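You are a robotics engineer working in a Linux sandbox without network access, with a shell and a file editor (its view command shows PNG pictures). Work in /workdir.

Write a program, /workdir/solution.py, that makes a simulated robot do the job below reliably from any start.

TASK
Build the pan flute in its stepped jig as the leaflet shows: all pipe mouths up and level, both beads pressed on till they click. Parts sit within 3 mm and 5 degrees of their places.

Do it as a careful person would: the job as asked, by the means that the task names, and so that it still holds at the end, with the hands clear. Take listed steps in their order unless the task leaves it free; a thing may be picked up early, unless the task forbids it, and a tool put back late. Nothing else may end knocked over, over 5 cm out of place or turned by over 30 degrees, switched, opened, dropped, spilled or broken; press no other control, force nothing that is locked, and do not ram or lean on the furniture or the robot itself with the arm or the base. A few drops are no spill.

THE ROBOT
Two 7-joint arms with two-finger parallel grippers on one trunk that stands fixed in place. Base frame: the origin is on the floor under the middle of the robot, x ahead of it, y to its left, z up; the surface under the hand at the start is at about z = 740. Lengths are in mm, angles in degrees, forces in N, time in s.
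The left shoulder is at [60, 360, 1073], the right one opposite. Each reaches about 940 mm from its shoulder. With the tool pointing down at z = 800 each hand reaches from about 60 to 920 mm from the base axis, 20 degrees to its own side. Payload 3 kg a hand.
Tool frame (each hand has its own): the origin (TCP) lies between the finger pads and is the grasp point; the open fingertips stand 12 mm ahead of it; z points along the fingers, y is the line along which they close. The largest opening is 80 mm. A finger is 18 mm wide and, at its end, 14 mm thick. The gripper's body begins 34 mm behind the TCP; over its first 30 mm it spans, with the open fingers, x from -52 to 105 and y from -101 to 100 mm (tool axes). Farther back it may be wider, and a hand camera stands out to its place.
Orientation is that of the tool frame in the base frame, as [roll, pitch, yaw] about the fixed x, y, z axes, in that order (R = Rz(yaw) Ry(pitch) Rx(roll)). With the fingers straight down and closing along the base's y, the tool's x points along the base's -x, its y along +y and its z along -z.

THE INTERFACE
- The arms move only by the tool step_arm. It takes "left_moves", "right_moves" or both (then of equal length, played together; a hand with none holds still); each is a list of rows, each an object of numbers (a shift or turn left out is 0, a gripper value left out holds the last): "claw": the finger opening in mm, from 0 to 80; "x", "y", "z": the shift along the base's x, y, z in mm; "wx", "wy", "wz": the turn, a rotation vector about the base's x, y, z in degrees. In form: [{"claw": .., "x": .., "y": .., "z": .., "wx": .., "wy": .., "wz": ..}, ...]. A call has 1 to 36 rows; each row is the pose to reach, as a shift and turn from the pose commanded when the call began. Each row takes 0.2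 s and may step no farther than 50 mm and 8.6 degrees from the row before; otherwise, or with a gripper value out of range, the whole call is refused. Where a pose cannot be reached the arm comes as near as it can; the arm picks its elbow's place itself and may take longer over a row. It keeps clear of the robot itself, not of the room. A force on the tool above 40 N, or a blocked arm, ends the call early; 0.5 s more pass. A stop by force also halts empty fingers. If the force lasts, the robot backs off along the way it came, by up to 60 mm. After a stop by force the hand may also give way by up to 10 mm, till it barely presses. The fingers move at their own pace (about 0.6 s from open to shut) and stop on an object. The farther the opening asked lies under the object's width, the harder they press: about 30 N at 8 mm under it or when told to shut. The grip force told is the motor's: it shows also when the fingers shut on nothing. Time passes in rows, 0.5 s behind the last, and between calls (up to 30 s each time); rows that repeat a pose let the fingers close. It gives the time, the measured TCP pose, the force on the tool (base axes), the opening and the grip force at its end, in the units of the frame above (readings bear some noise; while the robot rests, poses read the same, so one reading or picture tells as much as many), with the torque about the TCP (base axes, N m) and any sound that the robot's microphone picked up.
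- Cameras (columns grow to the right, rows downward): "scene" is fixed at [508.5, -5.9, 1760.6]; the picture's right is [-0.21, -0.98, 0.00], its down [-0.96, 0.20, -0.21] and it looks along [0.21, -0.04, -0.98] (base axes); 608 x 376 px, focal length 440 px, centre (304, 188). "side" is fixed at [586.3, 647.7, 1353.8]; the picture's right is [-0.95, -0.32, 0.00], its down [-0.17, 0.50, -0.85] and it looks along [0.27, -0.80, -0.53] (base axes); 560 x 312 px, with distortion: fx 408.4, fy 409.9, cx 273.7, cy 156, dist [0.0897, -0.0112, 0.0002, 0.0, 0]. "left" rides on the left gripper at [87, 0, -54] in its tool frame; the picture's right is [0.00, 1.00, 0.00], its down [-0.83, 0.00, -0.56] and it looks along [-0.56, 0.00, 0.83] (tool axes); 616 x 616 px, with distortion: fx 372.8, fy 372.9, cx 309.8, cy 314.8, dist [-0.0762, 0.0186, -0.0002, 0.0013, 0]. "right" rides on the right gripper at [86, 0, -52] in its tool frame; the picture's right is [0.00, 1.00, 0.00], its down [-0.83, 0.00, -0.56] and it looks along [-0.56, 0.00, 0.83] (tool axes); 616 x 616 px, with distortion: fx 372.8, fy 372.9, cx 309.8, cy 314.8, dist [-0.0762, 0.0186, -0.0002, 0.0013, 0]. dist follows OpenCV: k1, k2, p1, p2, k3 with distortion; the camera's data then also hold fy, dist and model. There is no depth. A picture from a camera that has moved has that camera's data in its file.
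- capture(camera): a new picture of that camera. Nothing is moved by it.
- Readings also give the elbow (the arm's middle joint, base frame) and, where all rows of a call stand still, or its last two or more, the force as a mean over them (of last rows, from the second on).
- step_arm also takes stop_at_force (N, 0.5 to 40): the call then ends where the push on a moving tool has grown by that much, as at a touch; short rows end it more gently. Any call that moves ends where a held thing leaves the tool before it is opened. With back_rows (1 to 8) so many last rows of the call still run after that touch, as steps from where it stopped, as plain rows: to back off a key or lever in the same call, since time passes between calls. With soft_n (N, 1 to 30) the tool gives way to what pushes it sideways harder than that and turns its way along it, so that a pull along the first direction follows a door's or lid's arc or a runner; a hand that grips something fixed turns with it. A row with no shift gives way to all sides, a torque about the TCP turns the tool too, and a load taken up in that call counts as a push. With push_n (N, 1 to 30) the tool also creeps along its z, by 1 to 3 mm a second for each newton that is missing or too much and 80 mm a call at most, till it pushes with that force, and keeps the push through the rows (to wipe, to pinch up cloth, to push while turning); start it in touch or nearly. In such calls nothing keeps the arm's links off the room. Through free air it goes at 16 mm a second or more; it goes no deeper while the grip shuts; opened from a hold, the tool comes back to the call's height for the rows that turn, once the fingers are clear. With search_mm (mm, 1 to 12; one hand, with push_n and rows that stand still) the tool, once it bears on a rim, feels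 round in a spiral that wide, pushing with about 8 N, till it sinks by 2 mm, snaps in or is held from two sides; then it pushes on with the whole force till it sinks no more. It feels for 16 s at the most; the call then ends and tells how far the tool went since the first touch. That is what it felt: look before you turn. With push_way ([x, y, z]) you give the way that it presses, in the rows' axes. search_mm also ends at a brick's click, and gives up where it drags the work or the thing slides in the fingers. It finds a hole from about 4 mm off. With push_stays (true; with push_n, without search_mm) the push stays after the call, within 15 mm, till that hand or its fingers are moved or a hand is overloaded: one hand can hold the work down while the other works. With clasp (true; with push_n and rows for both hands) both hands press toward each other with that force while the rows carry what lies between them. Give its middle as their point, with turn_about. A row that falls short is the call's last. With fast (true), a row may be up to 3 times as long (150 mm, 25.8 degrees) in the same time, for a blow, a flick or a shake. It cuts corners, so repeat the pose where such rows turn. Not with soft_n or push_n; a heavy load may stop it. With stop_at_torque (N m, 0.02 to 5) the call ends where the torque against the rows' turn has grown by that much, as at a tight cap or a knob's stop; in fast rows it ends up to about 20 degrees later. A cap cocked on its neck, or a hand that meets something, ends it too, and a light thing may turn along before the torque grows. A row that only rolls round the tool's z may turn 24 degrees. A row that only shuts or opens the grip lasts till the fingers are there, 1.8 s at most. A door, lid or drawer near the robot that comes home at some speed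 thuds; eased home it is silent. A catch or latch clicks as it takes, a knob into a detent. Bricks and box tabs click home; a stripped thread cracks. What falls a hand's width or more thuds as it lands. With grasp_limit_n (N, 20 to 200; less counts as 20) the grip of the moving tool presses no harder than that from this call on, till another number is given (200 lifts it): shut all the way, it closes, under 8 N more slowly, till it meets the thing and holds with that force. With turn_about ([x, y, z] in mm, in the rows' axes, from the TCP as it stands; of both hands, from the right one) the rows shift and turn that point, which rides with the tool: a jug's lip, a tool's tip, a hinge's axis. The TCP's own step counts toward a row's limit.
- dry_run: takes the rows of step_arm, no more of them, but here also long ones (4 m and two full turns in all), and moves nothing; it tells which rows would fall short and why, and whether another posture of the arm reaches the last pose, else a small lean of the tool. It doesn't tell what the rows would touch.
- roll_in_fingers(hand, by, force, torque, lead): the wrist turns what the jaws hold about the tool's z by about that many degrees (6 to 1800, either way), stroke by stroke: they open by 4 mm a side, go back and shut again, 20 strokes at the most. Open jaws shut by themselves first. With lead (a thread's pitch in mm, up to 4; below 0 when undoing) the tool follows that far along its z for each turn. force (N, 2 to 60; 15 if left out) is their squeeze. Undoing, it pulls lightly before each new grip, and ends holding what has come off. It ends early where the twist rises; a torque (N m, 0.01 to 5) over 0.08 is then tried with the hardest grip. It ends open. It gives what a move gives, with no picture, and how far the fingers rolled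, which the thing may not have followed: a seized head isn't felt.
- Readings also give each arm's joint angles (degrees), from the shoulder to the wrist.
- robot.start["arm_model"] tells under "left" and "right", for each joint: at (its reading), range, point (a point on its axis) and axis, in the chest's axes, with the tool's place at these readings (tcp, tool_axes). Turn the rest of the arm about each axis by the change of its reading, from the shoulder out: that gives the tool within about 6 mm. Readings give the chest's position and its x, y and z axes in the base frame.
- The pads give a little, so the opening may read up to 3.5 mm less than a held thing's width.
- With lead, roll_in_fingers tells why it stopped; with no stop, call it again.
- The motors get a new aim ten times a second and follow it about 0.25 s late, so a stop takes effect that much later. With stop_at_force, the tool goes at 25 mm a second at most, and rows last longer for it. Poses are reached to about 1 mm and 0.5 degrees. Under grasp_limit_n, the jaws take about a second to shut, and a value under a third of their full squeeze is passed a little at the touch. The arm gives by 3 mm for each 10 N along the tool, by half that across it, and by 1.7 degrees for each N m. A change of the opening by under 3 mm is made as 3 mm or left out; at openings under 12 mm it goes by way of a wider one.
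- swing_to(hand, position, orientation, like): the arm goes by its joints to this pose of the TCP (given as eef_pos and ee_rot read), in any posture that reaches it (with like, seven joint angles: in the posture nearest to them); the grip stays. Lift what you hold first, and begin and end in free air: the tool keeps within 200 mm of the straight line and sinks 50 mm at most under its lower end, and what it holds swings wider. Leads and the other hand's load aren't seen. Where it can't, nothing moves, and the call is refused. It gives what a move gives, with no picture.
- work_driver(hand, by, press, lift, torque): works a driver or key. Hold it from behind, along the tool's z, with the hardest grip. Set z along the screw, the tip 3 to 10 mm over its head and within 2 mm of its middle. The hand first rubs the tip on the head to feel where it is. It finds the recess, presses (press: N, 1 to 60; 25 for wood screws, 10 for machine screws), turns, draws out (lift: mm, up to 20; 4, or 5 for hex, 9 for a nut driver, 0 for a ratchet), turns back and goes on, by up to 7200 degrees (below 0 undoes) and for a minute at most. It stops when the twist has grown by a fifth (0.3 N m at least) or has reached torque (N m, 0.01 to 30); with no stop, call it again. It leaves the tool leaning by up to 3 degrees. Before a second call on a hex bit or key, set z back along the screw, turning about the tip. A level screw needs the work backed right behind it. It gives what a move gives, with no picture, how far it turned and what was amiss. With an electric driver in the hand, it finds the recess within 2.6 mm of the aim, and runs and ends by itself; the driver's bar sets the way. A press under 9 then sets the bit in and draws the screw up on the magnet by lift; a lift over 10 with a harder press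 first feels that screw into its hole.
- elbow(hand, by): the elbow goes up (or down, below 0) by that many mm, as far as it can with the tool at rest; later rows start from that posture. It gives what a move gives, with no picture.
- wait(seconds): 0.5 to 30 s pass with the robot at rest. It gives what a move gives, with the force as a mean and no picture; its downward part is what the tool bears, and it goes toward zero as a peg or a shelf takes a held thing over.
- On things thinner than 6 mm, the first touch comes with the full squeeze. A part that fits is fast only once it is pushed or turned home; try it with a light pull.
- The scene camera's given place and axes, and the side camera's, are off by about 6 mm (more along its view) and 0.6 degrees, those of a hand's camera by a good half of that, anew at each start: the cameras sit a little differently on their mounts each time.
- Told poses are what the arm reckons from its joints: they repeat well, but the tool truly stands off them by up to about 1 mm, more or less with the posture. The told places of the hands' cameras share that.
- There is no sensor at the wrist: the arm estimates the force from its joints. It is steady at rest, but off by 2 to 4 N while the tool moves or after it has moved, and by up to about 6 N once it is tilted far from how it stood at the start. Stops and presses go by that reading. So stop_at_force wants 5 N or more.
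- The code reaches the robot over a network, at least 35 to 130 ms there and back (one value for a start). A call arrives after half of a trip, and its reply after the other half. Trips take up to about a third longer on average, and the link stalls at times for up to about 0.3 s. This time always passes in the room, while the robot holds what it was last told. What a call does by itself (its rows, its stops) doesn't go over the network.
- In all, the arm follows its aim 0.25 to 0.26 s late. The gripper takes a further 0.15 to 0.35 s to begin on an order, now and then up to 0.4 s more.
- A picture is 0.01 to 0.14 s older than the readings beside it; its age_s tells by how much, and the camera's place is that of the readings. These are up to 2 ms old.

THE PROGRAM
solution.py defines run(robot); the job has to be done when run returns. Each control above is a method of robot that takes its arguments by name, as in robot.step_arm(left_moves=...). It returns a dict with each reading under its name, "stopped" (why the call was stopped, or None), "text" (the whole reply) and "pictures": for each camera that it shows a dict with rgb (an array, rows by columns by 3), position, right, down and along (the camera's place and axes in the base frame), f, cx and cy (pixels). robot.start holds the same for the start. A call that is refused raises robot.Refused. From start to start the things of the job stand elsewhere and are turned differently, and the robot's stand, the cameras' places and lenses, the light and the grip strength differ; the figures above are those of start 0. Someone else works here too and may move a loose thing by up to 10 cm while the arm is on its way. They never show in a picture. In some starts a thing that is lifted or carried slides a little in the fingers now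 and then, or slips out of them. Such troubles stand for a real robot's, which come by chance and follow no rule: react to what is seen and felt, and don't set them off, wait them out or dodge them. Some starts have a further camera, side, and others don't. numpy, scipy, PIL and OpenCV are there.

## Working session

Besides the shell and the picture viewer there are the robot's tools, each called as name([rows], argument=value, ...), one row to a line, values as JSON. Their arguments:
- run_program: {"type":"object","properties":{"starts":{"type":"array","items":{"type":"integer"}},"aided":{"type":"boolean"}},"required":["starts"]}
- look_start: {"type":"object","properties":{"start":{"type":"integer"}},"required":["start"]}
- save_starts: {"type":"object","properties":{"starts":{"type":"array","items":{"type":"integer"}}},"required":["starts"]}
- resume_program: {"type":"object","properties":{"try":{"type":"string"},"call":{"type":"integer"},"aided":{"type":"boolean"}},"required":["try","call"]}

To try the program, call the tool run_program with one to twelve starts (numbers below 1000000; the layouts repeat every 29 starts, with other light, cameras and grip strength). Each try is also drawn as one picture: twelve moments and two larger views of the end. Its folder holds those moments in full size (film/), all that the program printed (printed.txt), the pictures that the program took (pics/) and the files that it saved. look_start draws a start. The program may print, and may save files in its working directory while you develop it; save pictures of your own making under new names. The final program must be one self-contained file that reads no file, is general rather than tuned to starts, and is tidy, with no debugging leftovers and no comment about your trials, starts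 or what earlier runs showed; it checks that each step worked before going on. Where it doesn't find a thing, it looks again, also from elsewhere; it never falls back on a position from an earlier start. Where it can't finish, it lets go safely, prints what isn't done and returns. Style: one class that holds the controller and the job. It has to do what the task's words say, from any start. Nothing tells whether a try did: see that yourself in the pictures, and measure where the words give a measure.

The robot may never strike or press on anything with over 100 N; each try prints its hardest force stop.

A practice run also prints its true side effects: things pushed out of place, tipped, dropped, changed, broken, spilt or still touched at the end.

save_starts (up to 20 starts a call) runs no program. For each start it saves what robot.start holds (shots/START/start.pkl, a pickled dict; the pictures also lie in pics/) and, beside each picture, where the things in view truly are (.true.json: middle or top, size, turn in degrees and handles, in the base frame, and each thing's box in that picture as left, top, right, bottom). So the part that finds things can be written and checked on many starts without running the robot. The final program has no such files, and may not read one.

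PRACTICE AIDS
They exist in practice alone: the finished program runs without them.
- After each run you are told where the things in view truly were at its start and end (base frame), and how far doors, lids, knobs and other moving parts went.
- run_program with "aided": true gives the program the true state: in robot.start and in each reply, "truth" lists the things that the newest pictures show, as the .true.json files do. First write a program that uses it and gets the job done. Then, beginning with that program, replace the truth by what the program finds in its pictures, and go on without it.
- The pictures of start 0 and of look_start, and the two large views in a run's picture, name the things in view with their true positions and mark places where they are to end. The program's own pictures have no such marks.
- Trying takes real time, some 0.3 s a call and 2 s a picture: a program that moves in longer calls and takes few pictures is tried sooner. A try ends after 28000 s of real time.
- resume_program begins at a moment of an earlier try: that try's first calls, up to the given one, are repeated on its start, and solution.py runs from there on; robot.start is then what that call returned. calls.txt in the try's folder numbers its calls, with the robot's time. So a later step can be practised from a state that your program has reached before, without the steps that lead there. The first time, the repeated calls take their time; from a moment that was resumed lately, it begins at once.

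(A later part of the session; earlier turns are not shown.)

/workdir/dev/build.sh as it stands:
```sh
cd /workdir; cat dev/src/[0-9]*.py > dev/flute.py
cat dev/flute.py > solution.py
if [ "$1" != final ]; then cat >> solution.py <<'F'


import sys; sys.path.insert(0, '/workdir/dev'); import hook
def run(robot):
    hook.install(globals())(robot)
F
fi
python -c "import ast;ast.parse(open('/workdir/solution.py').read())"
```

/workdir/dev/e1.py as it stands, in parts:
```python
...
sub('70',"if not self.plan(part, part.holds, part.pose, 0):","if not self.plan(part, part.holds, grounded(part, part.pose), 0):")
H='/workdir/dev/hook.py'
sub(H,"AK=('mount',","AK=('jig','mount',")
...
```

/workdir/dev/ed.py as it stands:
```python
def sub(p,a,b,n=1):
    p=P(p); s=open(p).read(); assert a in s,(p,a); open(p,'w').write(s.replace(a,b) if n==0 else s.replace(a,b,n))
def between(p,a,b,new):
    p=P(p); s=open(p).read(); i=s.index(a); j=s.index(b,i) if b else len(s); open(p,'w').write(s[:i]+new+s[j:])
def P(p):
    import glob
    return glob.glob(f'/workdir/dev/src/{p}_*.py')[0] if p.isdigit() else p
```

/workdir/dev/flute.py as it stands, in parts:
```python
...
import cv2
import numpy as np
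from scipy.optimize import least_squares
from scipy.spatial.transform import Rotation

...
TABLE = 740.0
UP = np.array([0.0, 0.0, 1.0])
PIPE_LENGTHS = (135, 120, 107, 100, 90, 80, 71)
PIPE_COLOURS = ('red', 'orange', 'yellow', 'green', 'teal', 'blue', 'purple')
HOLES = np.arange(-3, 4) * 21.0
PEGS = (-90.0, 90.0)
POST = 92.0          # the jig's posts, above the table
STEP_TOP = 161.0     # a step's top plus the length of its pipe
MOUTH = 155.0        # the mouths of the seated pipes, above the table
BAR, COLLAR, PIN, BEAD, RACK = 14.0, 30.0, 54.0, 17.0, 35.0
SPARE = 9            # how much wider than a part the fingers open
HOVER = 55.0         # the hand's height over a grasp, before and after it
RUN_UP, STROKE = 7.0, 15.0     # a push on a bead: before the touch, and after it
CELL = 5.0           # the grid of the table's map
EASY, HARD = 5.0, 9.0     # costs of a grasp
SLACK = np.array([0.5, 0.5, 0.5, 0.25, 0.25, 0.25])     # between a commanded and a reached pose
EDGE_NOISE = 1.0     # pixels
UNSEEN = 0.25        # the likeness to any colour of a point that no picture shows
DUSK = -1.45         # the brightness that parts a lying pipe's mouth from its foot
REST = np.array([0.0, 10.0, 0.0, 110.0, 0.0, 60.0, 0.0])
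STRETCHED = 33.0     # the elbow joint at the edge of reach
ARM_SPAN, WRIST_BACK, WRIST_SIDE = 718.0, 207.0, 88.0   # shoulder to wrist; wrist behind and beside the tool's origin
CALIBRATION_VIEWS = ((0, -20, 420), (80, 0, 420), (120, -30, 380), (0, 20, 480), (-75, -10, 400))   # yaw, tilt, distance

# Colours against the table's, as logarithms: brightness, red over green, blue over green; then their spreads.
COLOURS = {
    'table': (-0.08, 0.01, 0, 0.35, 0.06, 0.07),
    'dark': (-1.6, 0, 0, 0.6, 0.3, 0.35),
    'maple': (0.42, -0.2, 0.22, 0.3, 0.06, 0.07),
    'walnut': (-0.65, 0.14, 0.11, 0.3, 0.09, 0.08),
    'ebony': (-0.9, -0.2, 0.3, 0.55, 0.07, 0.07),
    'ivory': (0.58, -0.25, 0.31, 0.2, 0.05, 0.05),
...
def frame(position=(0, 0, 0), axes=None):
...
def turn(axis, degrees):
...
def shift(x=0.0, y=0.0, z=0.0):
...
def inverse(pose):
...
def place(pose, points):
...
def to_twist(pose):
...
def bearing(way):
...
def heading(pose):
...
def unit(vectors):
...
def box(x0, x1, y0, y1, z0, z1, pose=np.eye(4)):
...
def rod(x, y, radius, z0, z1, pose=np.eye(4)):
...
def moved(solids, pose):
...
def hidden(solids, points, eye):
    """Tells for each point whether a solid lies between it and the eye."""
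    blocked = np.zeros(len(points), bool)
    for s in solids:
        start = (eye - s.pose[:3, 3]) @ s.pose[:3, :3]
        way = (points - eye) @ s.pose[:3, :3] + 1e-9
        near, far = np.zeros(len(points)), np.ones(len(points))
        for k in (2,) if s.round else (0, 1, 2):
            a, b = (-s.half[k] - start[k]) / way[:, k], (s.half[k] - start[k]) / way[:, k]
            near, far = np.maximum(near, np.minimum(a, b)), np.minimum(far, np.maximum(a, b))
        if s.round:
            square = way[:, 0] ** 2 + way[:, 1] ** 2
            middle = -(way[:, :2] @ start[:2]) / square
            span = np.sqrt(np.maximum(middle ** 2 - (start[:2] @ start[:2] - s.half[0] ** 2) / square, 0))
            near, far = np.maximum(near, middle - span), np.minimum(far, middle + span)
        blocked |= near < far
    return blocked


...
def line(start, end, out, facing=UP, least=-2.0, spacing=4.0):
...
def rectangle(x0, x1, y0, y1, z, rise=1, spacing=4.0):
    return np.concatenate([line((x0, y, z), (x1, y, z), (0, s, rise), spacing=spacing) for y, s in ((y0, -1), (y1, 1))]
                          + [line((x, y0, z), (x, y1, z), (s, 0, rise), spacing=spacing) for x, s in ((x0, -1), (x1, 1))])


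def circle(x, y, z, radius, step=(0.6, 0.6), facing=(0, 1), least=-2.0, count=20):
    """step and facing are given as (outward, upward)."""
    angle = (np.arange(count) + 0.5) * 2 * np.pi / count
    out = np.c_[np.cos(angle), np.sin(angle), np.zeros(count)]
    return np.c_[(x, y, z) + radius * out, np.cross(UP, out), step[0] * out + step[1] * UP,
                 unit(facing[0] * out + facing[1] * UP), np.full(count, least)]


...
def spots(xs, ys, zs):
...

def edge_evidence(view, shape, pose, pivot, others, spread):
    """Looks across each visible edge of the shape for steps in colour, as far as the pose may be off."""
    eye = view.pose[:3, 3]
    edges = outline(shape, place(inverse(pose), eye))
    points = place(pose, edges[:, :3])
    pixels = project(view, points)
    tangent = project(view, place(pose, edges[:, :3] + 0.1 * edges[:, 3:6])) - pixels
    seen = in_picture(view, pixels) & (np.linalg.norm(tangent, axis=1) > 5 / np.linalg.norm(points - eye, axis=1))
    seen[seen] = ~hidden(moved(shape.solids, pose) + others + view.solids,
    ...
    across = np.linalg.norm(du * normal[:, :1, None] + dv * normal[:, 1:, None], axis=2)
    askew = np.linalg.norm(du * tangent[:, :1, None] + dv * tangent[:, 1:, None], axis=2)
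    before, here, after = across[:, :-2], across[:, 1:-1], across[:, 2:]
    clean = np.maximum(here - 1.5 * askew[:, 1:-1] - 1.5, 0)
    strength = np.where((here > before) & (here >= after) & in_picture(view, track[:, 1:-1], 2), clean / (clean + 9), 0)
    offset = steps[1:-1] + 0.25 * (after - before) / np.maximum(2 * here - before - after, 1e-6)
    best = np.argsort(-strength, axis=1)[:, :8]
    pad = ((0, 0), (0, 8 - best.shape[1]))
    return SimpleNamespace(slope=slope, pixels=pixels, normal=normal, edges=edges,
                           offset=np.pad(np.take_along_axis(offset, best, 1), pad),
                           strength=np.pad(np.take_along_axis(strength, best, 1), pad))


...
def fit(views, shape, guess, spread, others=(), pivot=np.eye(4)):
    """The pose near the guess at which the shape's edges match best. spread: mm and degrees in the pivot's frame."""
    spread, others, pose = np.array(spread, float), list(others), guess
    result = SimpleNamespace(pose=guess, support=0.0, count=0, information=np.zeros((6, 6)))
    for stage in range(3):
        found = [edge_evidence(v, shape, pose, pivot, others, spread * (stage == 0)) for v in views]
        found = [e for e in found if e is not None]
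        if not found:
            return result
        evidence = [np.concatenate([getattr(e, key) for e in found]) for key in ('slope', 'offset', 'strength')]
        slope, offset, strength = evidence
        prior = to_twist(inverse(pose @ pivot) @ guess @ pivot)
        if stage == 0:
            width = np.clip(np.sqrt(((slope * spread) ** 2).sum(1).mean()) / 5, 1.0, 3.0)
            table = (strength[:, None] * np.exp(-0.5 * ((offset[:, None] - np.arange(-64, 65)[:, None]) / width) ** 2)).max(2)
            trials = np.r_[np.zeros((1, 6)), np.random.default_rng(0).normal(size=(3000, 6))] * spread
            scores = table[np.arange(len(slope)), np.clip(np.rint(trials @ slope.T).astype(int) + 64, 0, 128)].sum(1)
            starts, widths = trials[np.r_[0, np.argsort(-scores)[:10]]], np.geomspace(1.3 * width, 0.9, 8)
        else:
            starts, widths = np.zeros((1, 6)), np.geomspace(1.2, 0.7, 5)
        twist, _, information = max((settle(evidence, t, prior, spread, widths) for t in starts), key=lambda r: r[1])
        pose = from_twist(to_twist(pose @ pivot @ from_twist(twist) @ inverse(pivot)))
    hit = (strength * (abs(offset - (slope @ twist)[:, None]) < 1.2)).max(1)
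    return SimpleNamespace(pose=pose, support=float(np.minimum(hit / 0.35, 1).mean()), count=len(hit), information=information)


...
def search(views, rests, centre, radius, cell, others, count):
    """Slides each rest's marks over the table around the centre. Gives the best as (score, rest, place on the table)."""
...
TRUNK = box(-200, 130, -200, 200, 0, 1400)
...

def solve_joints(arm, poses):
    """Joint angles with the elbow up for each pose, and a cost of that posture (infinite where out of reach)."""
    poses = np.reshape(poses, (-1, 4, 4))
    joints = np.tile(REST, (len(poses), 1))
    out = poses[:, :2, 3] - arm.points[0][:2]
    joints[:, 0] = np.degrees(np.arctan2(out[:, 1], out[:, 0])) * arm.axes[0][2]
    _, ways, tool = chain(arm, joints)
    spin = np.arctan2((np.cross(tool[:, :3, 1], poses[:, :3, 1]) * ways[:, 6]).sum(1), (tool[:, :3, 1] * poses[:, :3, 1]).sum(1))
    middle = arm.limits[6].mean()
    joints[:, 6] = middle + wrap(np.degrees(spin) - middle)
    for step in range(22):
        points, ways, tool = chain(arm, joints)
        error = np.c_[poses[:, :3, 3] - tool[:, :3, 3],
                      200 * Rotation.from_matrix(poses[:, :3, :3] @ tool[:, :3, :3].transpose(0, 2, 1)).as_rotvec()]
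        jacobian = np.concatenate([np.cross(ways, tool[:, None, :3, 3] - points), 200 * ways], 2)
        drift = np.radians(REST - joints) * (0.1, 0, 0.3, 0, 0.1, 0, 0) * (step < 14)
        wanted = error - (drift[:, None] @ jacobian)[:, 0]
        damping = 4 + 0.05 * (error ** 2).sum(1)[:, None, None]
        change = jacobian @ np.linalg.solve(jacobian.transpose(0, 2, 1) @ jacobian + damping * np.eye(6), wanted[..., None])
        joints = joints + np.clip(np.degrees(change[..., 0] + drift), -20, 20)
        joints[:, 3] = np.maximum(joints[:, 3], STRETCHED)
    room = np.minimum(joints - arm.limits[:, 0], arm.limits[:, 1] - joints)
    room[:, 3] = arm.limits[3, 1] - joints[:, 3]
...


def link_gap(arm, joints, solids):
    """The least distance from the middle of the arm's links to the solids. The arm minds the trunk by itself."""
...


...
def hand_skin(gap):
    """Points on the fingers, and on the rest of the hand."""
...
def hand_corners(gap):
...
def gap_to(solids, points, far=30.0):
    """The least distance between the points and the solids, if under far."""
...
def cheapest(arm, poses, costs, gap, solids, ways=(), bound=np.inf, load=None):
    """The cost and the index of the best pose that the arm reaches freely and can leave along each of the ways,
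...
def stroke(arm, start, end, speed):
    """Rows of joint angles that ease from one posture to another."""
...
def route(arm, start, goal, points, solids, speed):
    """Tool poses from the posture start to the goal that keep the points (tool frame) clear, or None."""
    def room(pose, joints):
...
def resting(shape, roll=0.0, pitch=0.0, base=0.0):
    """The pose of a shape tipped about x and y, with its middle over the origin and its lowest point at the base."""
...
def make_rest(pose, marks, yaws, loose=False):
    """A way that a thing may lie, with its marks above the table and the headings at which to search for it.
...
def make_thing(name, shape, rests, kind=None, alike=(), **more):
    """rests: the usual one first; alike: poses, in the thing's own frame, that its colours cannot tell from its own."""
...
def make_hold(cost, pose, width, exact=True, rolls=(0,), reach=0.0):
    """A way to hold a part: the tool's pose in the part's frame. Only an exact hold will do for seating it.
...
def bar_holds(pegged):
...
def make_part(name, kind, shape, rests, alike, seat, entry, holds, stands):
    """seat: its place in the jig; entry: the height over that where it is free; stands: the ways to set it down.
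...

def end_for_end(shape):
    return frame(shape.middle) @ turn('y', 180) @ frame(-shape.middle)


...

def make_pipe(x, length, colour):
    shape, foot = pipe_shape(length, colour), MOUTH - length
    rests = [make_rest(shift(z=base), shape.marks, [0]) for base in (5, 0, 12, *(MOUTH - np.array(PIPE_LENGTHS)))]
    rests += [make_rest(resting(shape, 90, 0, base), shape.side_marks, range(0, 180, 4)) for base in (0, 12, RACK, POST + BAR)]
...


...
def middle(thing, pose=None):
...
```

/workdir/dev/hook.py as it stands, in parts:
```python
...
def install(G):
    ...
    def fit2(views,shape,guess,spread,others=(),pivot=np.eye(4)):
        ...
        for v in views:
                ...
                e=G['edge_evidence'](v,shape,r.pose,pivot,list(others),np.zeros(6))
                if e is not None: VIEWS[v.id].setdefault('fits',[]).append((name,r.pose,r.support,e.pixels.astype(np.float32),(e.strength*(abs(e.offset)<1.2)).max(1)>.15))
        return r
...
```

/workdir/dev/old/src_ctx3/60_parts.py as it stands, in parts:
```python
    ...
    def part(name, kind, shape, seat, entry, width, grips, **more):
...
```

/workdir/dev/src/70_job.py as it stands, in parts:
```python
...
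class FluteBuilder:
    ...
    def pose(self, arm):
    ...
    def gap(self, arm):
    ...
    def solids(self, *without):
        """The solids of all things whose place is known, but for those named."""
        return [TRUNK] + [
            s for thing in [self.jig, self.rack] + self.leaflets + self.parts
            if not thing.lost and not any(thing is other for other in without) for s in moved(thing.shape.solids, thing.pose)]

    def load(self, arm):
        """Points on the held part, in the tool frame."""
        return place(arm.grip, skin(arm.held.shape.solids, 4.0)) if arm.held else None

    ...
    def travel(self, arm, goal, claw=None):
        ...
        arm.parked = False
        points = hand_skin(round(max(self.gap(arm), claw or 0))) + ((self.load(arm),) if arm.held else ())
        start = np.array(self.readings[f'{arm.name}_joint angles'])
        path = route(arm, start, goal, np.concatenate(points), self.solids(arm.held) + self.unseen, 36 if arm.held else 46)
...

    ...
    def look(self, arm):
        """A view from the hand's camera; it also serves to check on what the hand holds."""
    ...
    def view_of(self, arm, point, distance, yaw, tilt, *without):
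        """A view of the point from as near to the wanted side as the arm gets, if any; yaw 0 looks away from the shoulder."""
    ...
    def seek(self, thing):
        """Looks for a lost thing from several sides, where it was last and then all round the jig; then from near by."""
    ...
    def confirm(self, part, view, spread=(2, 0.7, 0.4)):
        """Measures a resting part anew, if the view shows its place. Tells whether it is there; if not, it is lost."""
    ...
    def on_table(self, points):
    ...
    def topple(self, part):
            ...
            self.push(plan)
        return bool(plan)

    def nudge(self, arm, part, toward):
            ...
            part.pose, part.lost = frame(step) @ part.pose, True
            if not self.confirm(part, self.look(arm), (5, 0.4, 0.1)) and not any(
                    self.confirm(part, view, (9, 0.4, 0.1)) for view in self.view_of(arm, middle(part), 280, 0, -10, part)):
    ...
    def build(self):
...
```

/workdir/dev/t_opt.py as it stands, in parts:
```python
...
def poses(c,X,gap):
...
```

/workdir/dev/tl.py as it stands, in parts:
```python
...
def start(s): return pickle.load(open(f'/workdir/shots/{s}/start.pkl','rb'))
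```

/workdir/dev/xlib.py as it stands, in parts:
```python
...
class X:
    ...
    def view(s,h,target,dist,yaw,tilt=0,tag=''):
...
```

```bash
cd /workdir; for f in dev/src/*.py; do awk -v f=$(basename $f | cut -c1-2) 'length($0)>120{print f":"FNR": "$0}' $f; done | sed -E 's/: +/: /' | cut -c1-150; grep -n "\.normal\|\.edges" dev/src/*.py | cut -c1-80
```

```text
00:36: CALIBRATION_VIEWS = ((0, -20, 420), (80, 0, 420), (120, -30, 380), (0, 20, 480), (-75, -10, 400))   # yaw, tilt, distance
20:16: + [line((x, y0, z), (x, y1, z), (s, 0, rise), spacing=spacing) for x, s in ((x0, -1), (x1, 1))])
20:48: edges = [np.c_[place(pose, shape.edges[:, :3]), shape.edges[:, 3:12] @ np.kron(np.eye(3), pose[:3, :3].T), shape.edges[:, 12]]
20:64: solids += [box(s * 78, s * 111.7, -20.8, 20.8, 12, POST), box(s * 104.5, s * 111.7, -20.8, 20.8, POST, POST + 5)]
20:73: line((s * 84.5, t * 14.6, POST + 5), (s * 104.5, t * 14.6, POST + 5), (0, -t, 1), (0, t, 0), 0.05),
20:81: ('walnut', 0.4, np.r_[spots((-108, 108), (-12, 0, 12), [POST + 5]), spots((-95, 95), (-18, 18), [POST + 5])]),
20:114: circle(0, 0, 0.35, 5.75, (2.9, 0), (0.79, -0.61), 0, 30), circle(0, 0, 3.3, 8, (0.6, 0), (-0.79, 0.61), 0, 30)]
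20:126: circle(0, 0, 2.8, 9.45, (0.6, -0.6), (-1, 0.6), 0, 28), circle(0, 0, 0, 8.1, (0.6, -0.6), (1, -0.6), 0, 28)]
20:160: return solids + [box(-21, 21, -101, 101, -60, -34), box(-29, 29, -104, 104, -104, -60), box(-52, -28, -18, 18, -83, -45),
30:73: du, dv = (sum(sample(g, track + k * tangent[:, None]) for k in (-1.2, 0, 1.2)) / 3 for g in (view.along_u, view.along_v))
30:116: table = (strength[:, None] * np.exp(-0.5 * ((offset[:, None] - np.arange(-64, 65)[:, None]) / width) ** 2)).max(2)
30:125: return SimpleNamespace(pose=pose, support=float(np.minimum(hit / 0.35, 1).mean()), count=len(hit), information=information)
40:28: """How well the colours at the marks agree with a thing at this pose, up to 1. The first marks cannot be outvoted."""
40:57: """Slides each rest's marks over the table around the centre. Gives the best as (score, rest, place on the table)."""
40:68: for (i, j), z in zip(np.rint(place(turn('z', yaw), points)[:, :2] / cell).astype(int) + extent, points[:, 2]):
50:44: spin = np.arctan2((np.cross(tool[:, :3, 1], poses[:, :3, 1]) * ways[:, 6]).sum(1), (tool[:, :3, 1] * poses[:, :3, 1]).sum(1))
50:55: change = jacobian @ np.linalg.solve(jacobian.transpose(0, 2, 1) @ jacobian + damping * np.eye(6), wanted[..., None])
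50:118: points = np.r_[hand_corners(gap), hand_skin(gap)[1][::9]] @ poses[keep, :3, :3].transpose(0, 2, 1) + poses[keep, None, :3, 3]
50:129: """A cost for how near the hand, its load and the arm come to the solids and the table; infinite where they touch."""
50:161: if total < bound and all(gap_to(solids, place(poses[batch[k]], points) + step, 4) > 1.8 for step in steps):
50:171: effort = np.r_[0, np.cumsum(np.maximum(np.linalg.norm(np.diff(poses[:, :3, 3], axis=0), axis=1) / speed, turned / 8))]
50:195: path = np.concatenate([stroke(arm, a, b, speed) for a, b in zip(knots, knots[1:]) if abs(a - b).max() > 0.05] + [[end]])
60:21: return SimpleNamespace(name=name, shape=shape, rests=rests, kind=kind, alike=list(alike), pose=None, lost=True, **more)
60:40: holds.append(make_hold(((x - 21) / 35) ** 2 + max(tilt, 0) / 16, shift(x, 0, tips) @ tool_axes(0, tilt), 28, abs(x) < 60))
60:42: holds += [make_hold((x / 35) ** 2, shift(x, 8, 7) @ turn('x', -90) @ tool_axes(yaw, tilt), 14, False) for yaw in (0, 180)]
60:44: holds += [make_hold(3, shift(PEGS[1], 0, COLLAR + tips) @ tool_axes(yaw, tilt), 7, False) for yaw in range(0, 360, 15)]
60:59: return make_thing(name, shape, rests, kind, alike, seat=seat, entry=entry, holds=holds, turns=turns, span=np.array(span),
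60:61: stands=[resting(shape, roll) for roll in stands], misses=[], shut_in=False, clicked=False, done=False)
60:71: rests += [make_rest(resting(shape, roll, pitch), shape.side_marks if roll > 45 else shape.marks, whole, roll + pitch != 90)
60:72: for roll, pitch in [(90, 0), (25, 0), (65, 0)] + [(roll, pitch) for roll in (0, 90) for pitch in (9, 18, 28)]]
60:73: return make_part(name, 'bar', shape, rests, [end_for_end(shape)] * pegged, shift(z=height), entry, bar_holds(pegged), (0, 90))
60:79: rests += [make_rest(resting(shape, 90, 0, base), shape.side_marks, range(0, 180, 4)) for base in (0, 12, RACK, POST + BAR)]
60:80: rests += [make_rest(resting(shape, roll), shape.side_marks, range(0, 360, 4), True) for roll in (82, 74, 66, 57, 48, 38, 26)]
60:83: return make_part(f'{colour} pipe', 'pipe', shape, rests, [end_for_end(shape)], shift(x, 0, foot), POST + BAR + 10 - foot,
60:90: alike = [resting(shape, 180)] + [turn('z', yaw) @ resting(shape, roll) for roll in (90, 130) for yaw in range(0, 360, 24)]
60:91: pad_points = [(0, 0, 7), (0.5, -4, 7.5), (0.5, 4, 7.5), (1.2, -6, 8), (1.2, 6, 8), (3, 0, 11), (4, -5, 11), (4, 5, 11)]
60:137: weights = [np.linalg.cholesky(np.linalg.inv(np.linalg.inv(s.information + 1e-3 * np.eye(6)) + floor)).T for s in sightings]
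60:141: return np.concatenate([w @ to_twist(inverse(pose) @ s.told @ mount @ s.seen) for s, w in zip(sightings, weights)]
70:38: if not thing.lost and not any(thing is other for other in without) for s in moved(thing.shape.solids, thing.pose)]
70:57: return all(np.linalg.norm((pose - leaflet.pose)[:3, 3]) > 250 for leaflet in self.leaflets) or part is self.rack
70:59: height, spine = points[:, 2].min() - TABLE, place(pose, np.linspace(-0.9, 0.9, 15)[:, None] * part.span + part.shape.middle)
70:73: """Runs the tool through the poses, one a row. With a force among the options, tells whether it stopped early."""
70:120: path = route(arm, start, goal, np.concatenate(points), self.solids(arm.held) + self.unseen, 36 if arm.held else 46)
70:159: """A view of the point from as near to the wanted side as the arm gets, if any; yaw 0 looks away from the shoulder."""
70:166: + 15 * hidden(screens, np.array([point]), (pose @ arm.camera)[:3, 3])[0] for (y, t), pose in zip(options, poses)]
70:203: places = search(views, thing.rests if tumbled else thing.rests[:1], centre, radius, cell, others, 24) if views else []
70:214: and self.possible(thing, found.pose, 4 + cell / 2) and not wrong_way_round(views, thing, found.pose, others)):
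70:240: """Looks for a lost thing from several sides, where it was last and then all round the jig; then from near by."""
70:271: close = found = fit([view], part.shape, tool @ arm.anchor, (0.7, 0.8, 0.6, 0.7, 0.3, 0.7), solids, inverse(arm.anchor))
70:274: slid = fit([view], part.shape, shift(z=-drop) @ tool @ arm.anchor, (4, 1, 4, 1.5, 6, 1.5), solids, inverse(arm.anchor))
70:287: found = fit(views, whole, arm.jig, (1.0, 1.0, 0.8, 0.12, 0.12, 0.2), self.solids(self.jig, arm.held, *done), shift(z=POST))
70:296: """A good hand and one of the holds to take the part from the start (where it is) to one of the goals, or None."""
70:307: picks, puts = (start @ tools[k, :, None] @ hold.rolls).reshape(-1, 4, 4), (goals @ tools[k]).reshape(-1, 4, 4)
70:323: """The cost of taking a part at this pose with a plain hold: as things are, or for a bead, once all else is built."""
70:329: return min(cheapest(arm, picks, costs, holds[0].width + SPARE, solids, [HOVER * UP], bound)[0] for arm in self.arms)
70:342: costs = slant(tools) + (lean(tools @ tip) / 16) ** 2 + arm.parked + 4 * hidden(solids, eyes, middle(part) + way)
70:345: cost, k = cheapest(arm, tools, costs, round(self.gap(arm)) if arm.held else 0, solids, [(HOVER - 20) * UP, way],
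70:365: way, across, start, solids = unit(step), unit(np.cross(UP, step)), middle(part, pose), self.solids(part, arm.held)
70:368: behind = start - (RUN_UP + rear + (8 if arm.held else 11.5)) * way + np.outer((0,) if arm.held else (0, -7, 7), across)
70:370: if (room.max() < 10 or gap_to(solids, np.r_[points + step / 2, points + step]) < min(gap_to(solids, points) - 0.7, 0.5)
70:379: angles = bearing(along) + np.arange(0, 360, 90) if np.hypot(*along[:2]) > 20 else heading(self.jig.pose) + np.arange(0, 360, 15)
70:385: if np.linalg.norm(visited - path[-1] - step, axis=1).min() > 14 and self.plan_stroke(arm, part, pose, step):
70:413: handy = -np.linalg.norm(self.ground - self.jig.pose[:3, 3], axis=-1) / 10 - np.maximum(abs(reach - 540) - 130, 0) / 3
70:524: self.confirm(part, view, (9, 0.4, 0.1)) for view in self.view_of(arm, middle(part), 280, 0, -10, part)):
70:653: """Seats the part, or else brings it into a better position. On its way a pipe rakes out beads that are shut in."""
dev/src/20_shapes.py:48:    edges = [np.c_[place(pose, shape.edges[:, :3]), shap
dev/src/30_edges.py:40:    rows = [shape.edges]
dev/src/30_edges.py:117:            trials = np.r_[np.zeros((1, 6)), np.random.d
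```

```bash
cd /workdir; cp -r dev/src /tmp/src_before; cat > /tmp/e.py <<'E'
import sys,glob,re; sys.path.insert(0,'dev')
from ed import *
for f in glob.glob('dev/src/*.py'):
    s=open(f).read(); open(f,'w').write(s.replace('np.linalg.norm(','norm('))
sub('00',"import numpy as np\n","import numpy as np\nfrom numpy.linalg import norm\n")
between('00',"PIPE_LENGTHS = ","# Colours against",'''PIPE_LENGTHS = (135, 120, 107, 100, 90, 80, 71)
PIPE_COLOURS = ('red', 'orange', 'yellow', 'green', 'teal', 'blue', 'purple')
HOLES = np.arange(-3, 4) * 21.0     # along a bar, from its middle
PEGS = (-90.0, 90.0)
POST = 92.0                         # the jig's posts, above the table
STEP_TOP = 161.0                    # a step's top plus the length of its pipe
MOUTH = 155.0                       # the mouths of the seated pipes, above the table
BAR, BEAD, RACK = 14.0, 17.0, 35.0  # their heights
COLLAR, PIN = 30.0, 54.0            # the tops of a peg's two steps, above its bar's underside

SPARE = 9                           # how much wider than a part the fingers open
HOVER = 55.0                        # the hand's height over a grasp, before and after it
RUN_UP, STROKE = 7.0, 15.0          # a push on a part: before the touch, and after it
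CELL = 5.0                          # the grid of the table's map
EASY, HARD = 5.0, 9.0               # costs of a grasp
EDGE_NOISE = 1.0                    # pixels
UNSEEN = 0.25                       # the likeness to any colour of a point that no picture shows
DUSK = -1.45                        # the brightness that parts a lying pipe's mouth from its foot

SLACK = np.array([0.5, 0.5, 0.5, 0.25, 0.25, 0.25])         # between a commanded and a reached pose
REST = np.array([0.0, 10.0, 0.0, 110.0, 0.0, 60.0, 0.0])    # an easy posture of the arm
STRETCHED = 33.0                                            # the elbow joint at the edge of reach
ARM_SPAN = 718.0                                            # from the shoulder to the wrist
WRIST_BACK, WRIST_SIDE = 207.0, 88.0                        # the wrist, behind and beside the tool's origin

# Yaw, tilt and distance of the views from which a hand's camera is calibrated on the jig.
CALIBRATION_VIEWS = ((0, -20, 420), (80, 0, 420), (120, -30, 380), (0, 20, 480), (-75, -10, 400))

''')
sub('10',"""            middle = -(way[:, :2] @ start[:2]) / square
            span = np.sqrt(np.maximum(middle ** 2 - (start[:2] @ start[:2] - s.half[0] ** 2) / square, 0))
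            near, far = np.maximum(near, middle - span), np.minimum(far, middle + span)""",
"""            closest = -(way[:, :2] @ start[:2]) / square
            span = np.sqrt(np.maximum(closest ** 2 - (start[:2] @ start[:2] - s.half[0] ** 2) / square, 0))
            near, far = np.maximum(near, closest - span), np.minimum(far, closest + span)""")
between('20',"    return np.concatenate([line((x0, y, z)","\n\ndef circle","""    sides = [line((x0, y, z), (x1, y, z), (0, s, rise), spacing=spacing) for y, s in ((y0, -1), (y1, 1))]
    ends = [line((x, y0, z), (x, y1, z), (s, 0, rise), spacing=spacing) for x, s in ((x0, -1), (x1, 1))]
    return np.concatenate(sides + ends)
""")
sub('20',"@ np.kron(np.eye(3), pose[:3, :3].T), shape.edges[:, 12]]\n             for shape","@ np.kron(np.eye(3), pose[:3, :3].T),\n                   shape.edges[:, 12]] for shape")
sub('20',"12, POST), box(s * 104.5","12, POST),\n                   box(s * 104.5")
sub('20',"(s * 104.5, t * 14.6, POST + 5), (0, -t, 1), (0, t, 0), 0.05)","(s * 104.5, t * 14.6, POST + 5),\n                           (0, -t, 1), (0, t, 0), 0.05)")
sub('20',"[POST + 5]), spots((-95, 95)","[POST + 5]),\n                                   spots((-95, 95)")
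sub('20',"0, 30), circle(0, 0, 3.3","0, 30),\n             circle(0, 0, 3.3")
sub('20',"0, 28), circle(0, 0, 0, 8.1","0, 28),\n             circle(0, 0, 0, 8.1")
between('20',"    return solids + [box(-21, 21",None,"""    return solids + [box(-21, 21, -101, 101, -60, -34), box(-29, 29, -104, 104, -104, -60),
                     box(-52, -28, -18, 18, -83, -45), box(-14, 14, -18, 18, -13, 13, shift(88, 0, -66) @ turn('y', -34)),
                     box(20, 85, -8, 8, -100, -72), box(-38, 38, -100, 100, -150, -104), rod(0, 0, 47, -290, -104)]


""".replace("-83, -45), box(-14","-83, -45),\n                     box(-14"))
sub('30',"/ 3 for g in (view.along_u","/ 3\n              for g in (view.along_u")
sub('30',"slope=slope, pixels=pixels, normal=normal, edges=edges,\n                           offset=","slope=slope, offset=")
s=open(P('30')).read(); i=s.index('def edge_evidence'); s=s[:i]+re.sub(r'\boffset\b','across_by',s[i:]).replace('across_by','shifts'); open(P('30'),'w').write(s)
sub('30',"""            table = (strength[:, None] * np.exp(-0.5 * ((shifts[:, None] - np.arange(-64, 65)[:, None]) / width) ** 2)).max(2)
""","""            misses = shifts[:, None] - np.arange(-64, 65)[:, None]
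            table = (strength[:, None] * np.exp(-0.5 * (misses / width) ** 2)).max(2)
""")
sub('30',"    return SimpleNamespace(pose=pose, support=float(np.minimum(hit / 0.35, 1).mean()), count","    support = float(np.minimum(hit / 0.35, 1).mean())\n    return SimpleNamespace(pose=pose, support=support, count")
sub('30','''    """The pose near the guess at which the shape's edges match best. spread: mm and degrees in the pivot's frame."""''',
'''    """The pose near the guess at which the shape's edges match best, the share of them that are seen there (support)
    and their count. spread: how far the guess may be off, in mm and degrees in the pivot's frame."""''')
sub('40',"agree with a thing at this pose, up to 1. The first marks cannot be outvoted.","agree with a thing at this pose, up to 1. The first marks have a veto.")
sub('40',"Gives the best as (score, rest, place on the table).","Gives the best as (score, rest, place).")
sub('40',"                for (i, j), z in zip(np.rint(place(turn('z', yaw), points)[:, :2] / cell).astype(int) + extent, points[:, 2]):",
"                cells = np.rint(place(turn('z', yaw), points)[:, :2] / cell).astype(int) + extent\n                for (i, j), z in zip(cells, points[:, 2]):")
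sub('50',"* ways[:, 6]).sum(1), (tool[:, :3, 1]","* ways[:, 6]).sum(1),\n                      (tool[:, :3, 1]")
s=open(P('50')).read(); i=s.index('def solve_joints'); j=s.index('def link_gap'); s=s[:i]+re.sub(r'\bmiddle\b','neutral',s[i:j])+s[j:]; open(P('50'),'w').write(s)
sub('50',"        change = jacobian @ np.linalg.solve(jacobian.transpose(0, 2, 1) @ jacobian + damping * np.eye(6), wanted[..., None])",
"        square = jacobian.transpose(0, 2, 1) @ jacobian + damping * np.eye(6)\n        change = jacobian @ np.linalg.solve(square, wanted[..., None])")
sub('50',"    points = np.r_[hand_corners(gap), hand_skin(gap)[1][::9]] @ poses[keep","    probes = np.r_[hand_corners(gap), hand_skin(gap)[1][::9]]\n    points = probes @ poses[keep")
sub('50',"come to the solids and the table; infinite where they touch.","come to the solids and the table; infinite at a touch.")
sub('50',"+ step, 4) > 1.8 for step in steps):","+ step, 4) > 1.8\n                                         for step in steps):")
sub('50',"        path = np.concatenate([stroke(arm, a, b, speed) for a, b in zip(knots, knots[1:]) if abs(a - b).max() > 0.05] + [[end]])",
"        legs = [stroke(arm, a, b, speed) for a, b in zip(knots, knots[1:]) if abs(a - b).max() > 0.05]\n        path = np.concatenate(legs + [[end]])")
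sub('60',"alike=list(alike), pose=None, lost=True, **more)","alike=list(alike),\n                           pose=None, lost=True, **more)")
sub('60',"            holds.append(make_hold(((x - 21) / 35) ** 2 + max(tilt, 0) / 16, shift(x, 0, tips)","            cost = ((x - 21) / 35) ** 2 + max(tilt, 0) / 16\n            holds.append(make_hold(cost, shift(x, 0, tips)")
sub('60',"14, False) for yaw in (0, 180)]","14, False)\n                      for yaw in (0, 180)]")
sub('60',"7, False) for yaw in range(0, 360, 15)]","7, False)\n                      for yaw in range(0, 360, 15)]")
between('60',"    return make_thing(name, shape, rests, kind, alike, seat","\n\ndef end_for_end","""    return make_thing(name, shape, rests, kind, alike, seat=seat, entry=entry, turns=turns, span=np.array(span),
                      holds=holds, exact_holds=[hold for hold in holds if hold.exact],
                      stands=[resting(shape, roll) for roll in stands],
                      misses=[], shut_in=False, clicked=False, done=False)
""")
between('60',"    rests += [make_rest(resting(shape, roll, pitch)","\n\ndef make_pipe","""    for roll, pitch in [(90, 0), (25, 0), (65, 0)] + [(roll, pitch) for roll in (0, 90) for pitch in (9, 18, 28)]:
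        marks = shape.side_marks if roll > 45 else shape.marks
        rests.append(make_rest(resting(shape, roll, pitch), marks, whole, roll + pitch != 90))
    alike = [end_for_end(shape)] * pegged
    return make_part(name, 'bar', shape, rests, alike, shift(z=height), entry, bar_holds(pegged), (0, 90))
""")
sub('60',"range(0, 180, 4)) for base in","range(0, 180, 4))\n              for base in")
sub('60',"True) for roll in (82","True)\n              for roll in (82")
sub('60',"shift(x, 0, foot), POST + BAR + 10 - foot,\n                     holds","shift(x, 0, foot),\n                     POST + BAR + 10 - foot, holds")
sub('60',"    alike = [resting(shape, 180)] + [turn","    alike = [resting(shape, 180)]\n    alike += [turn")
sub('60',"(1.2, 6, 8), (3, 0, 11)","(1.2, 6, 8),\n                  (3, 0, 11)")
sub('60',"+ floor)).T for s in sightings]","+ floor)).T\n               for s in sightings]")
sub('60',"""        return np.concatenate([w @ to_twist(inverse(pose) @ s.told @ mount @ s.seen) for s, w in zip(sightings, weights)]
                              + [x[:6]""","""        errors = [w @ to_twist(inverse(pose) @ s.told @ mount @ s.seen) for s, w in zip(sightings, weights)]
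        return np.concatenate(errors + [x[:6]""")
between('70',"        return [TRUNK] + [\n","\n    def load","""        things = [thing for thing in [self.jig, self.rack] + self.leaflets + self.parts
                  if not thing.lost and not any(thing is other for other in without)]
        return [TRUNK] + [solid for thing in things for solid in moved(thing.shape.solids, thing.pose)]
""")
sub('70',"        height, spine = points[:, 2].min() - TABLE, place(","        height = points[:, 2].min() - TABLE\n        spine = place(")
sub('70',"one a row. With a force among the options, tells whether it stopped early.","one a row. With a force among the options, tells whether it was stopped.")
sub('70',"""        points = hand_skin(round(max(self.gap(arm), claw or 0))) + ((self.load(arm),) if arm.held else ())
""","""        gap = round(max(self.gap(arm), claw or 0))
        points = np.concatenate(hand_skin(gap) + ((self.load(arm),) if arm.held else ()))
""")
sub('70',"route(arm, start, goal, np.concatenate(points), self","route(arm, start, goal, points, self")
sub('70','''as the arm gets, if any; yaw 0 looks away from the shoulder."""''','''as the arm gets, in a list that may be empty.
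        Yaw 0 looks away from the shoulder."""''')
sub('70',"(pose @ arm.camera)[:3, 3])[0] for (y, t)","(pose @ arm.camera)[:3, 3])[0]\n                 for (y, t)")
sub('70',"        places = search(views, thing.rests if tumbled else thing.rests[:1], centre","        rests = thing.rests if tumbled else thing.rests[:1]\n        places = search(views, rests, centre")
sub('70',"4 + cell / 2) and not wrong_way","4 + cell / 2)\n                        and not wrong_way")
sub('70',"Looks for a lost thing from several sides, where it was last and then all round the jig; then from near by.","Looks for a lost thing from several sides: where it was last, then all round the jig, then from near by.")
sub('70',"""        close = found = fit([view], part.shape, tool @ arm.anchor, (0.7, 0.8, 0.6, 0.7, 0.3, 0.7), solids, inverse(arm.anchor))""",
"""        before, pivot = tool @ arm.anchor, inverse(arm.anchor)
        close = found = fit([view], part.shape, before, (0.7, 0.8, 0.6, 0.7, 0.3, 0.7), solids, pivot)""")
sub('70',"shift(z=-drop) @ tool @ arm.anchor, (4, 1, 4, 1.5, 6, 1.5), solids, inverse(arm.anchor))","shift(z=-drop) @ before, (4, 1, 4, 1.5, 6, 1.5), solids, pivot)")
sub('70',"        found = fit(views, whole, arm.jig, (1.0, 1.0, 0.8, 0.12, 0.12, 0.2), self.solids(self.jig, arm.held, *done), shift","        others = self.solids(self.jig, arm.held, *done)\n        found = fit(views, whole, arm.jig, (1.0, 1.0, 0.8, 0.12, 0.12, 0.2), others, shift")
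sub('70',"A good hand and one of the holds to take the part from the start (where it is) to one of the goals, or None.","A good hand and hold to take the part from the start (or where it is) to one of the goals, or None.")
sub('70',"            picks, puts = (start @ tools[k, :, None] @ hold.rolls).reshape(-1, 4, 4), (goals","            picks = (start @ tools[k, :, None] @ hold.rolls).reshape(-1, 4, 4)\n            puts = (goals")
sub('70',"The cost of taking a part at this pose with a plain hold: as things are, or for a bead, once all else is built.","The cost of taking a part at this pose with a plain hold; for a bead, by default, once all else is built.")
sub('70',"[HOVER * UP], bound)[0] for arm in self.arms)","[HOVER * UP], bound)[0]\n                   for arm in self.arms)")
sub('70',"+ arm.parked + 4 * hidden(solids, eyes, middle(part) + way)","+ arm.parked\n            costs += 4 * hidden(solids, eyes, middle(part) + way)")
sub('70',"""            cost, k = cheapest(arm, tools, costs, round(self.gap(arm)) if arm.held else 0, solids, [(HOVER - 20) * UP, way],
                               best.cost, load)""","""            gap = round(self.gap(arm)) if arm.held else 0
            cost, k = cheapest(arm, tools, costs, gap, solids, [(HOVER - 20) * UP, way], best.cost, load)""")
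sub('70',"        way, across, start, solids = unit(step), unit(np.cross(UP, step)), middle","        way, across = unit(step), unit(np.cross(UP, step))\n        start, solids = middle")
sub('70',"        behind = start - (RUN_UP + rear + (8 if arm.held else 11.5)) * way + np.outer((0,) if arm.held else (0, -7, 7), across)",
"        radius, sideways = (8, (0,)) if arm.held else (11.5, (0, -7, 7))\n        behind = start - (RUN_UP + rear + radius) * way + np.outer(sideways, across)")
sub('70',"""        if (room.max() < 10 or gap_to(solids, np.r_[points + step / 2, points + step]) < min(gap_to(solids, points) - 0.7, 0.5)
                or not self.on_table(points + step + 10 * way)):""","""        if (room.max() < 10 or not self.on_table(points + step + 10 * way)
                or gap_to(solids, np.r_[points + step / 2, points + step]) < min(gap_to(solids, points) - 0.7, 0.5)):""")
sub('70',"""        angles = bearing(along) + np.arange(0, 360, 90) if np.hypot(*along[:2]) > 20 else heading(self.jig.pose) + np.arange(0, 360, 15)
        steps = [place(turn('z', angle), (2 * STROKE, 0, 0)) for angle in angles]""","""        first, spacing = (bearing(along), 90) if np.hypot(*along[:2]) > 20 else (heading(self.jig.pose), 15)
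        steps = [place(turn('z', first + angle), (2 * STROKE, 0, 0)) for angle in range(0, 360, spacing)]""")
between('70',"            if not self.confirm(part, self.look(arm), (5, 0.4, 0.1))","        return bool(plan)","""            if not self.confirm(part, self.look(arm), (5, 0.4, 0.1)):
                views = self.view_of(arm, middle(part), 280, 0, -10, part)
                if not any(self.confirm(part, view, (9, 0.4, 0.1)) for view in views):
                    self.seek(part)
""")
sub('70',"Seats the part, or else brings it into a better position. On its way a pipe rakes out beads that are shut in.","Seats the part, or else brings it into a better position. On its way a pipe rakes out shut-in beads.")
sub('dev/hook.py',"(abs(e.offset)<1.2)","(abs(e.shifts)<1.2)")
sub('dev/build.sh',"cat dev/flute.py > solution.py","cat dev/flute.py > solution.py\nsed -i 's/return SimpleNamespace(slope=slope, /return SimpleNamespace(pixels=pixels, slope=slope, /' dev/flute.py\n[ \"$1\" != final ] && cp dev/flute.py solution.py")
E
python /tmp/e.py; sh dev/build.sh final; awk 'length($0)>120{print FNR": "$0}' solution.py; grep -n "shifts" solution.py | cut -c1-140; diff /tmp/src_before/70_job.py dev/src/70_job.py | grep -c '^>'
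```

```text
443:    shifts = steps[1:-1] + 0.25 * (after - before) / np.maximum(2 * here - before - after, 1e-6)
446:    return SimpleNamespace(slope=slope, shifts=np.pad(np.take_along_axis(shifts, best, 1), pad),
452:    slope, shifts, strength = evidence
454:        miss = shifts - (slope @ twist)[:, None]
475:        evidence = [np.concatenate([getattr(e, key) for e in found]) for key in ('slope', 'shifts', 'strength')]
476:        slope, shifts, strength = evidence
480:            misses = shifts[:, None] - np.arange(-64, 65)[:, None]
489:    hit = (strength * (abs(shifts - (slope @ twist)[:, None]) < 1.2)).max(1)
1344:        """The push that shifts a part from this pose by the step, or None."""
61
```

```bash
cd /workdir; sh dev/build.sh; tail -5 solution.py; export OMP_NUM_THREADS=1; timeout 500 python dev/t_dry.py v/dry.png 12 2>&1 | tail -4 | cut -c1-200
```

```text
import sys; sys.path.insert(0, '/workdir/dev'); import hook
def run(robot):
    hook.install(globals())(robot)
12 peg:7r+16 red:5l+16 rake[-108,75]>[-137,83][-163,68][-193,68][-222,60][-251,52][-280,45][-301,23] e0.4(16s) p3 p2 p3 p2 p1 p1 p1 p1 p1 p1 p1 p2 p1 p1 ora:5r+24(3s) yel:7l+24(4s) gre:5r+24 tea:9l+32
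```

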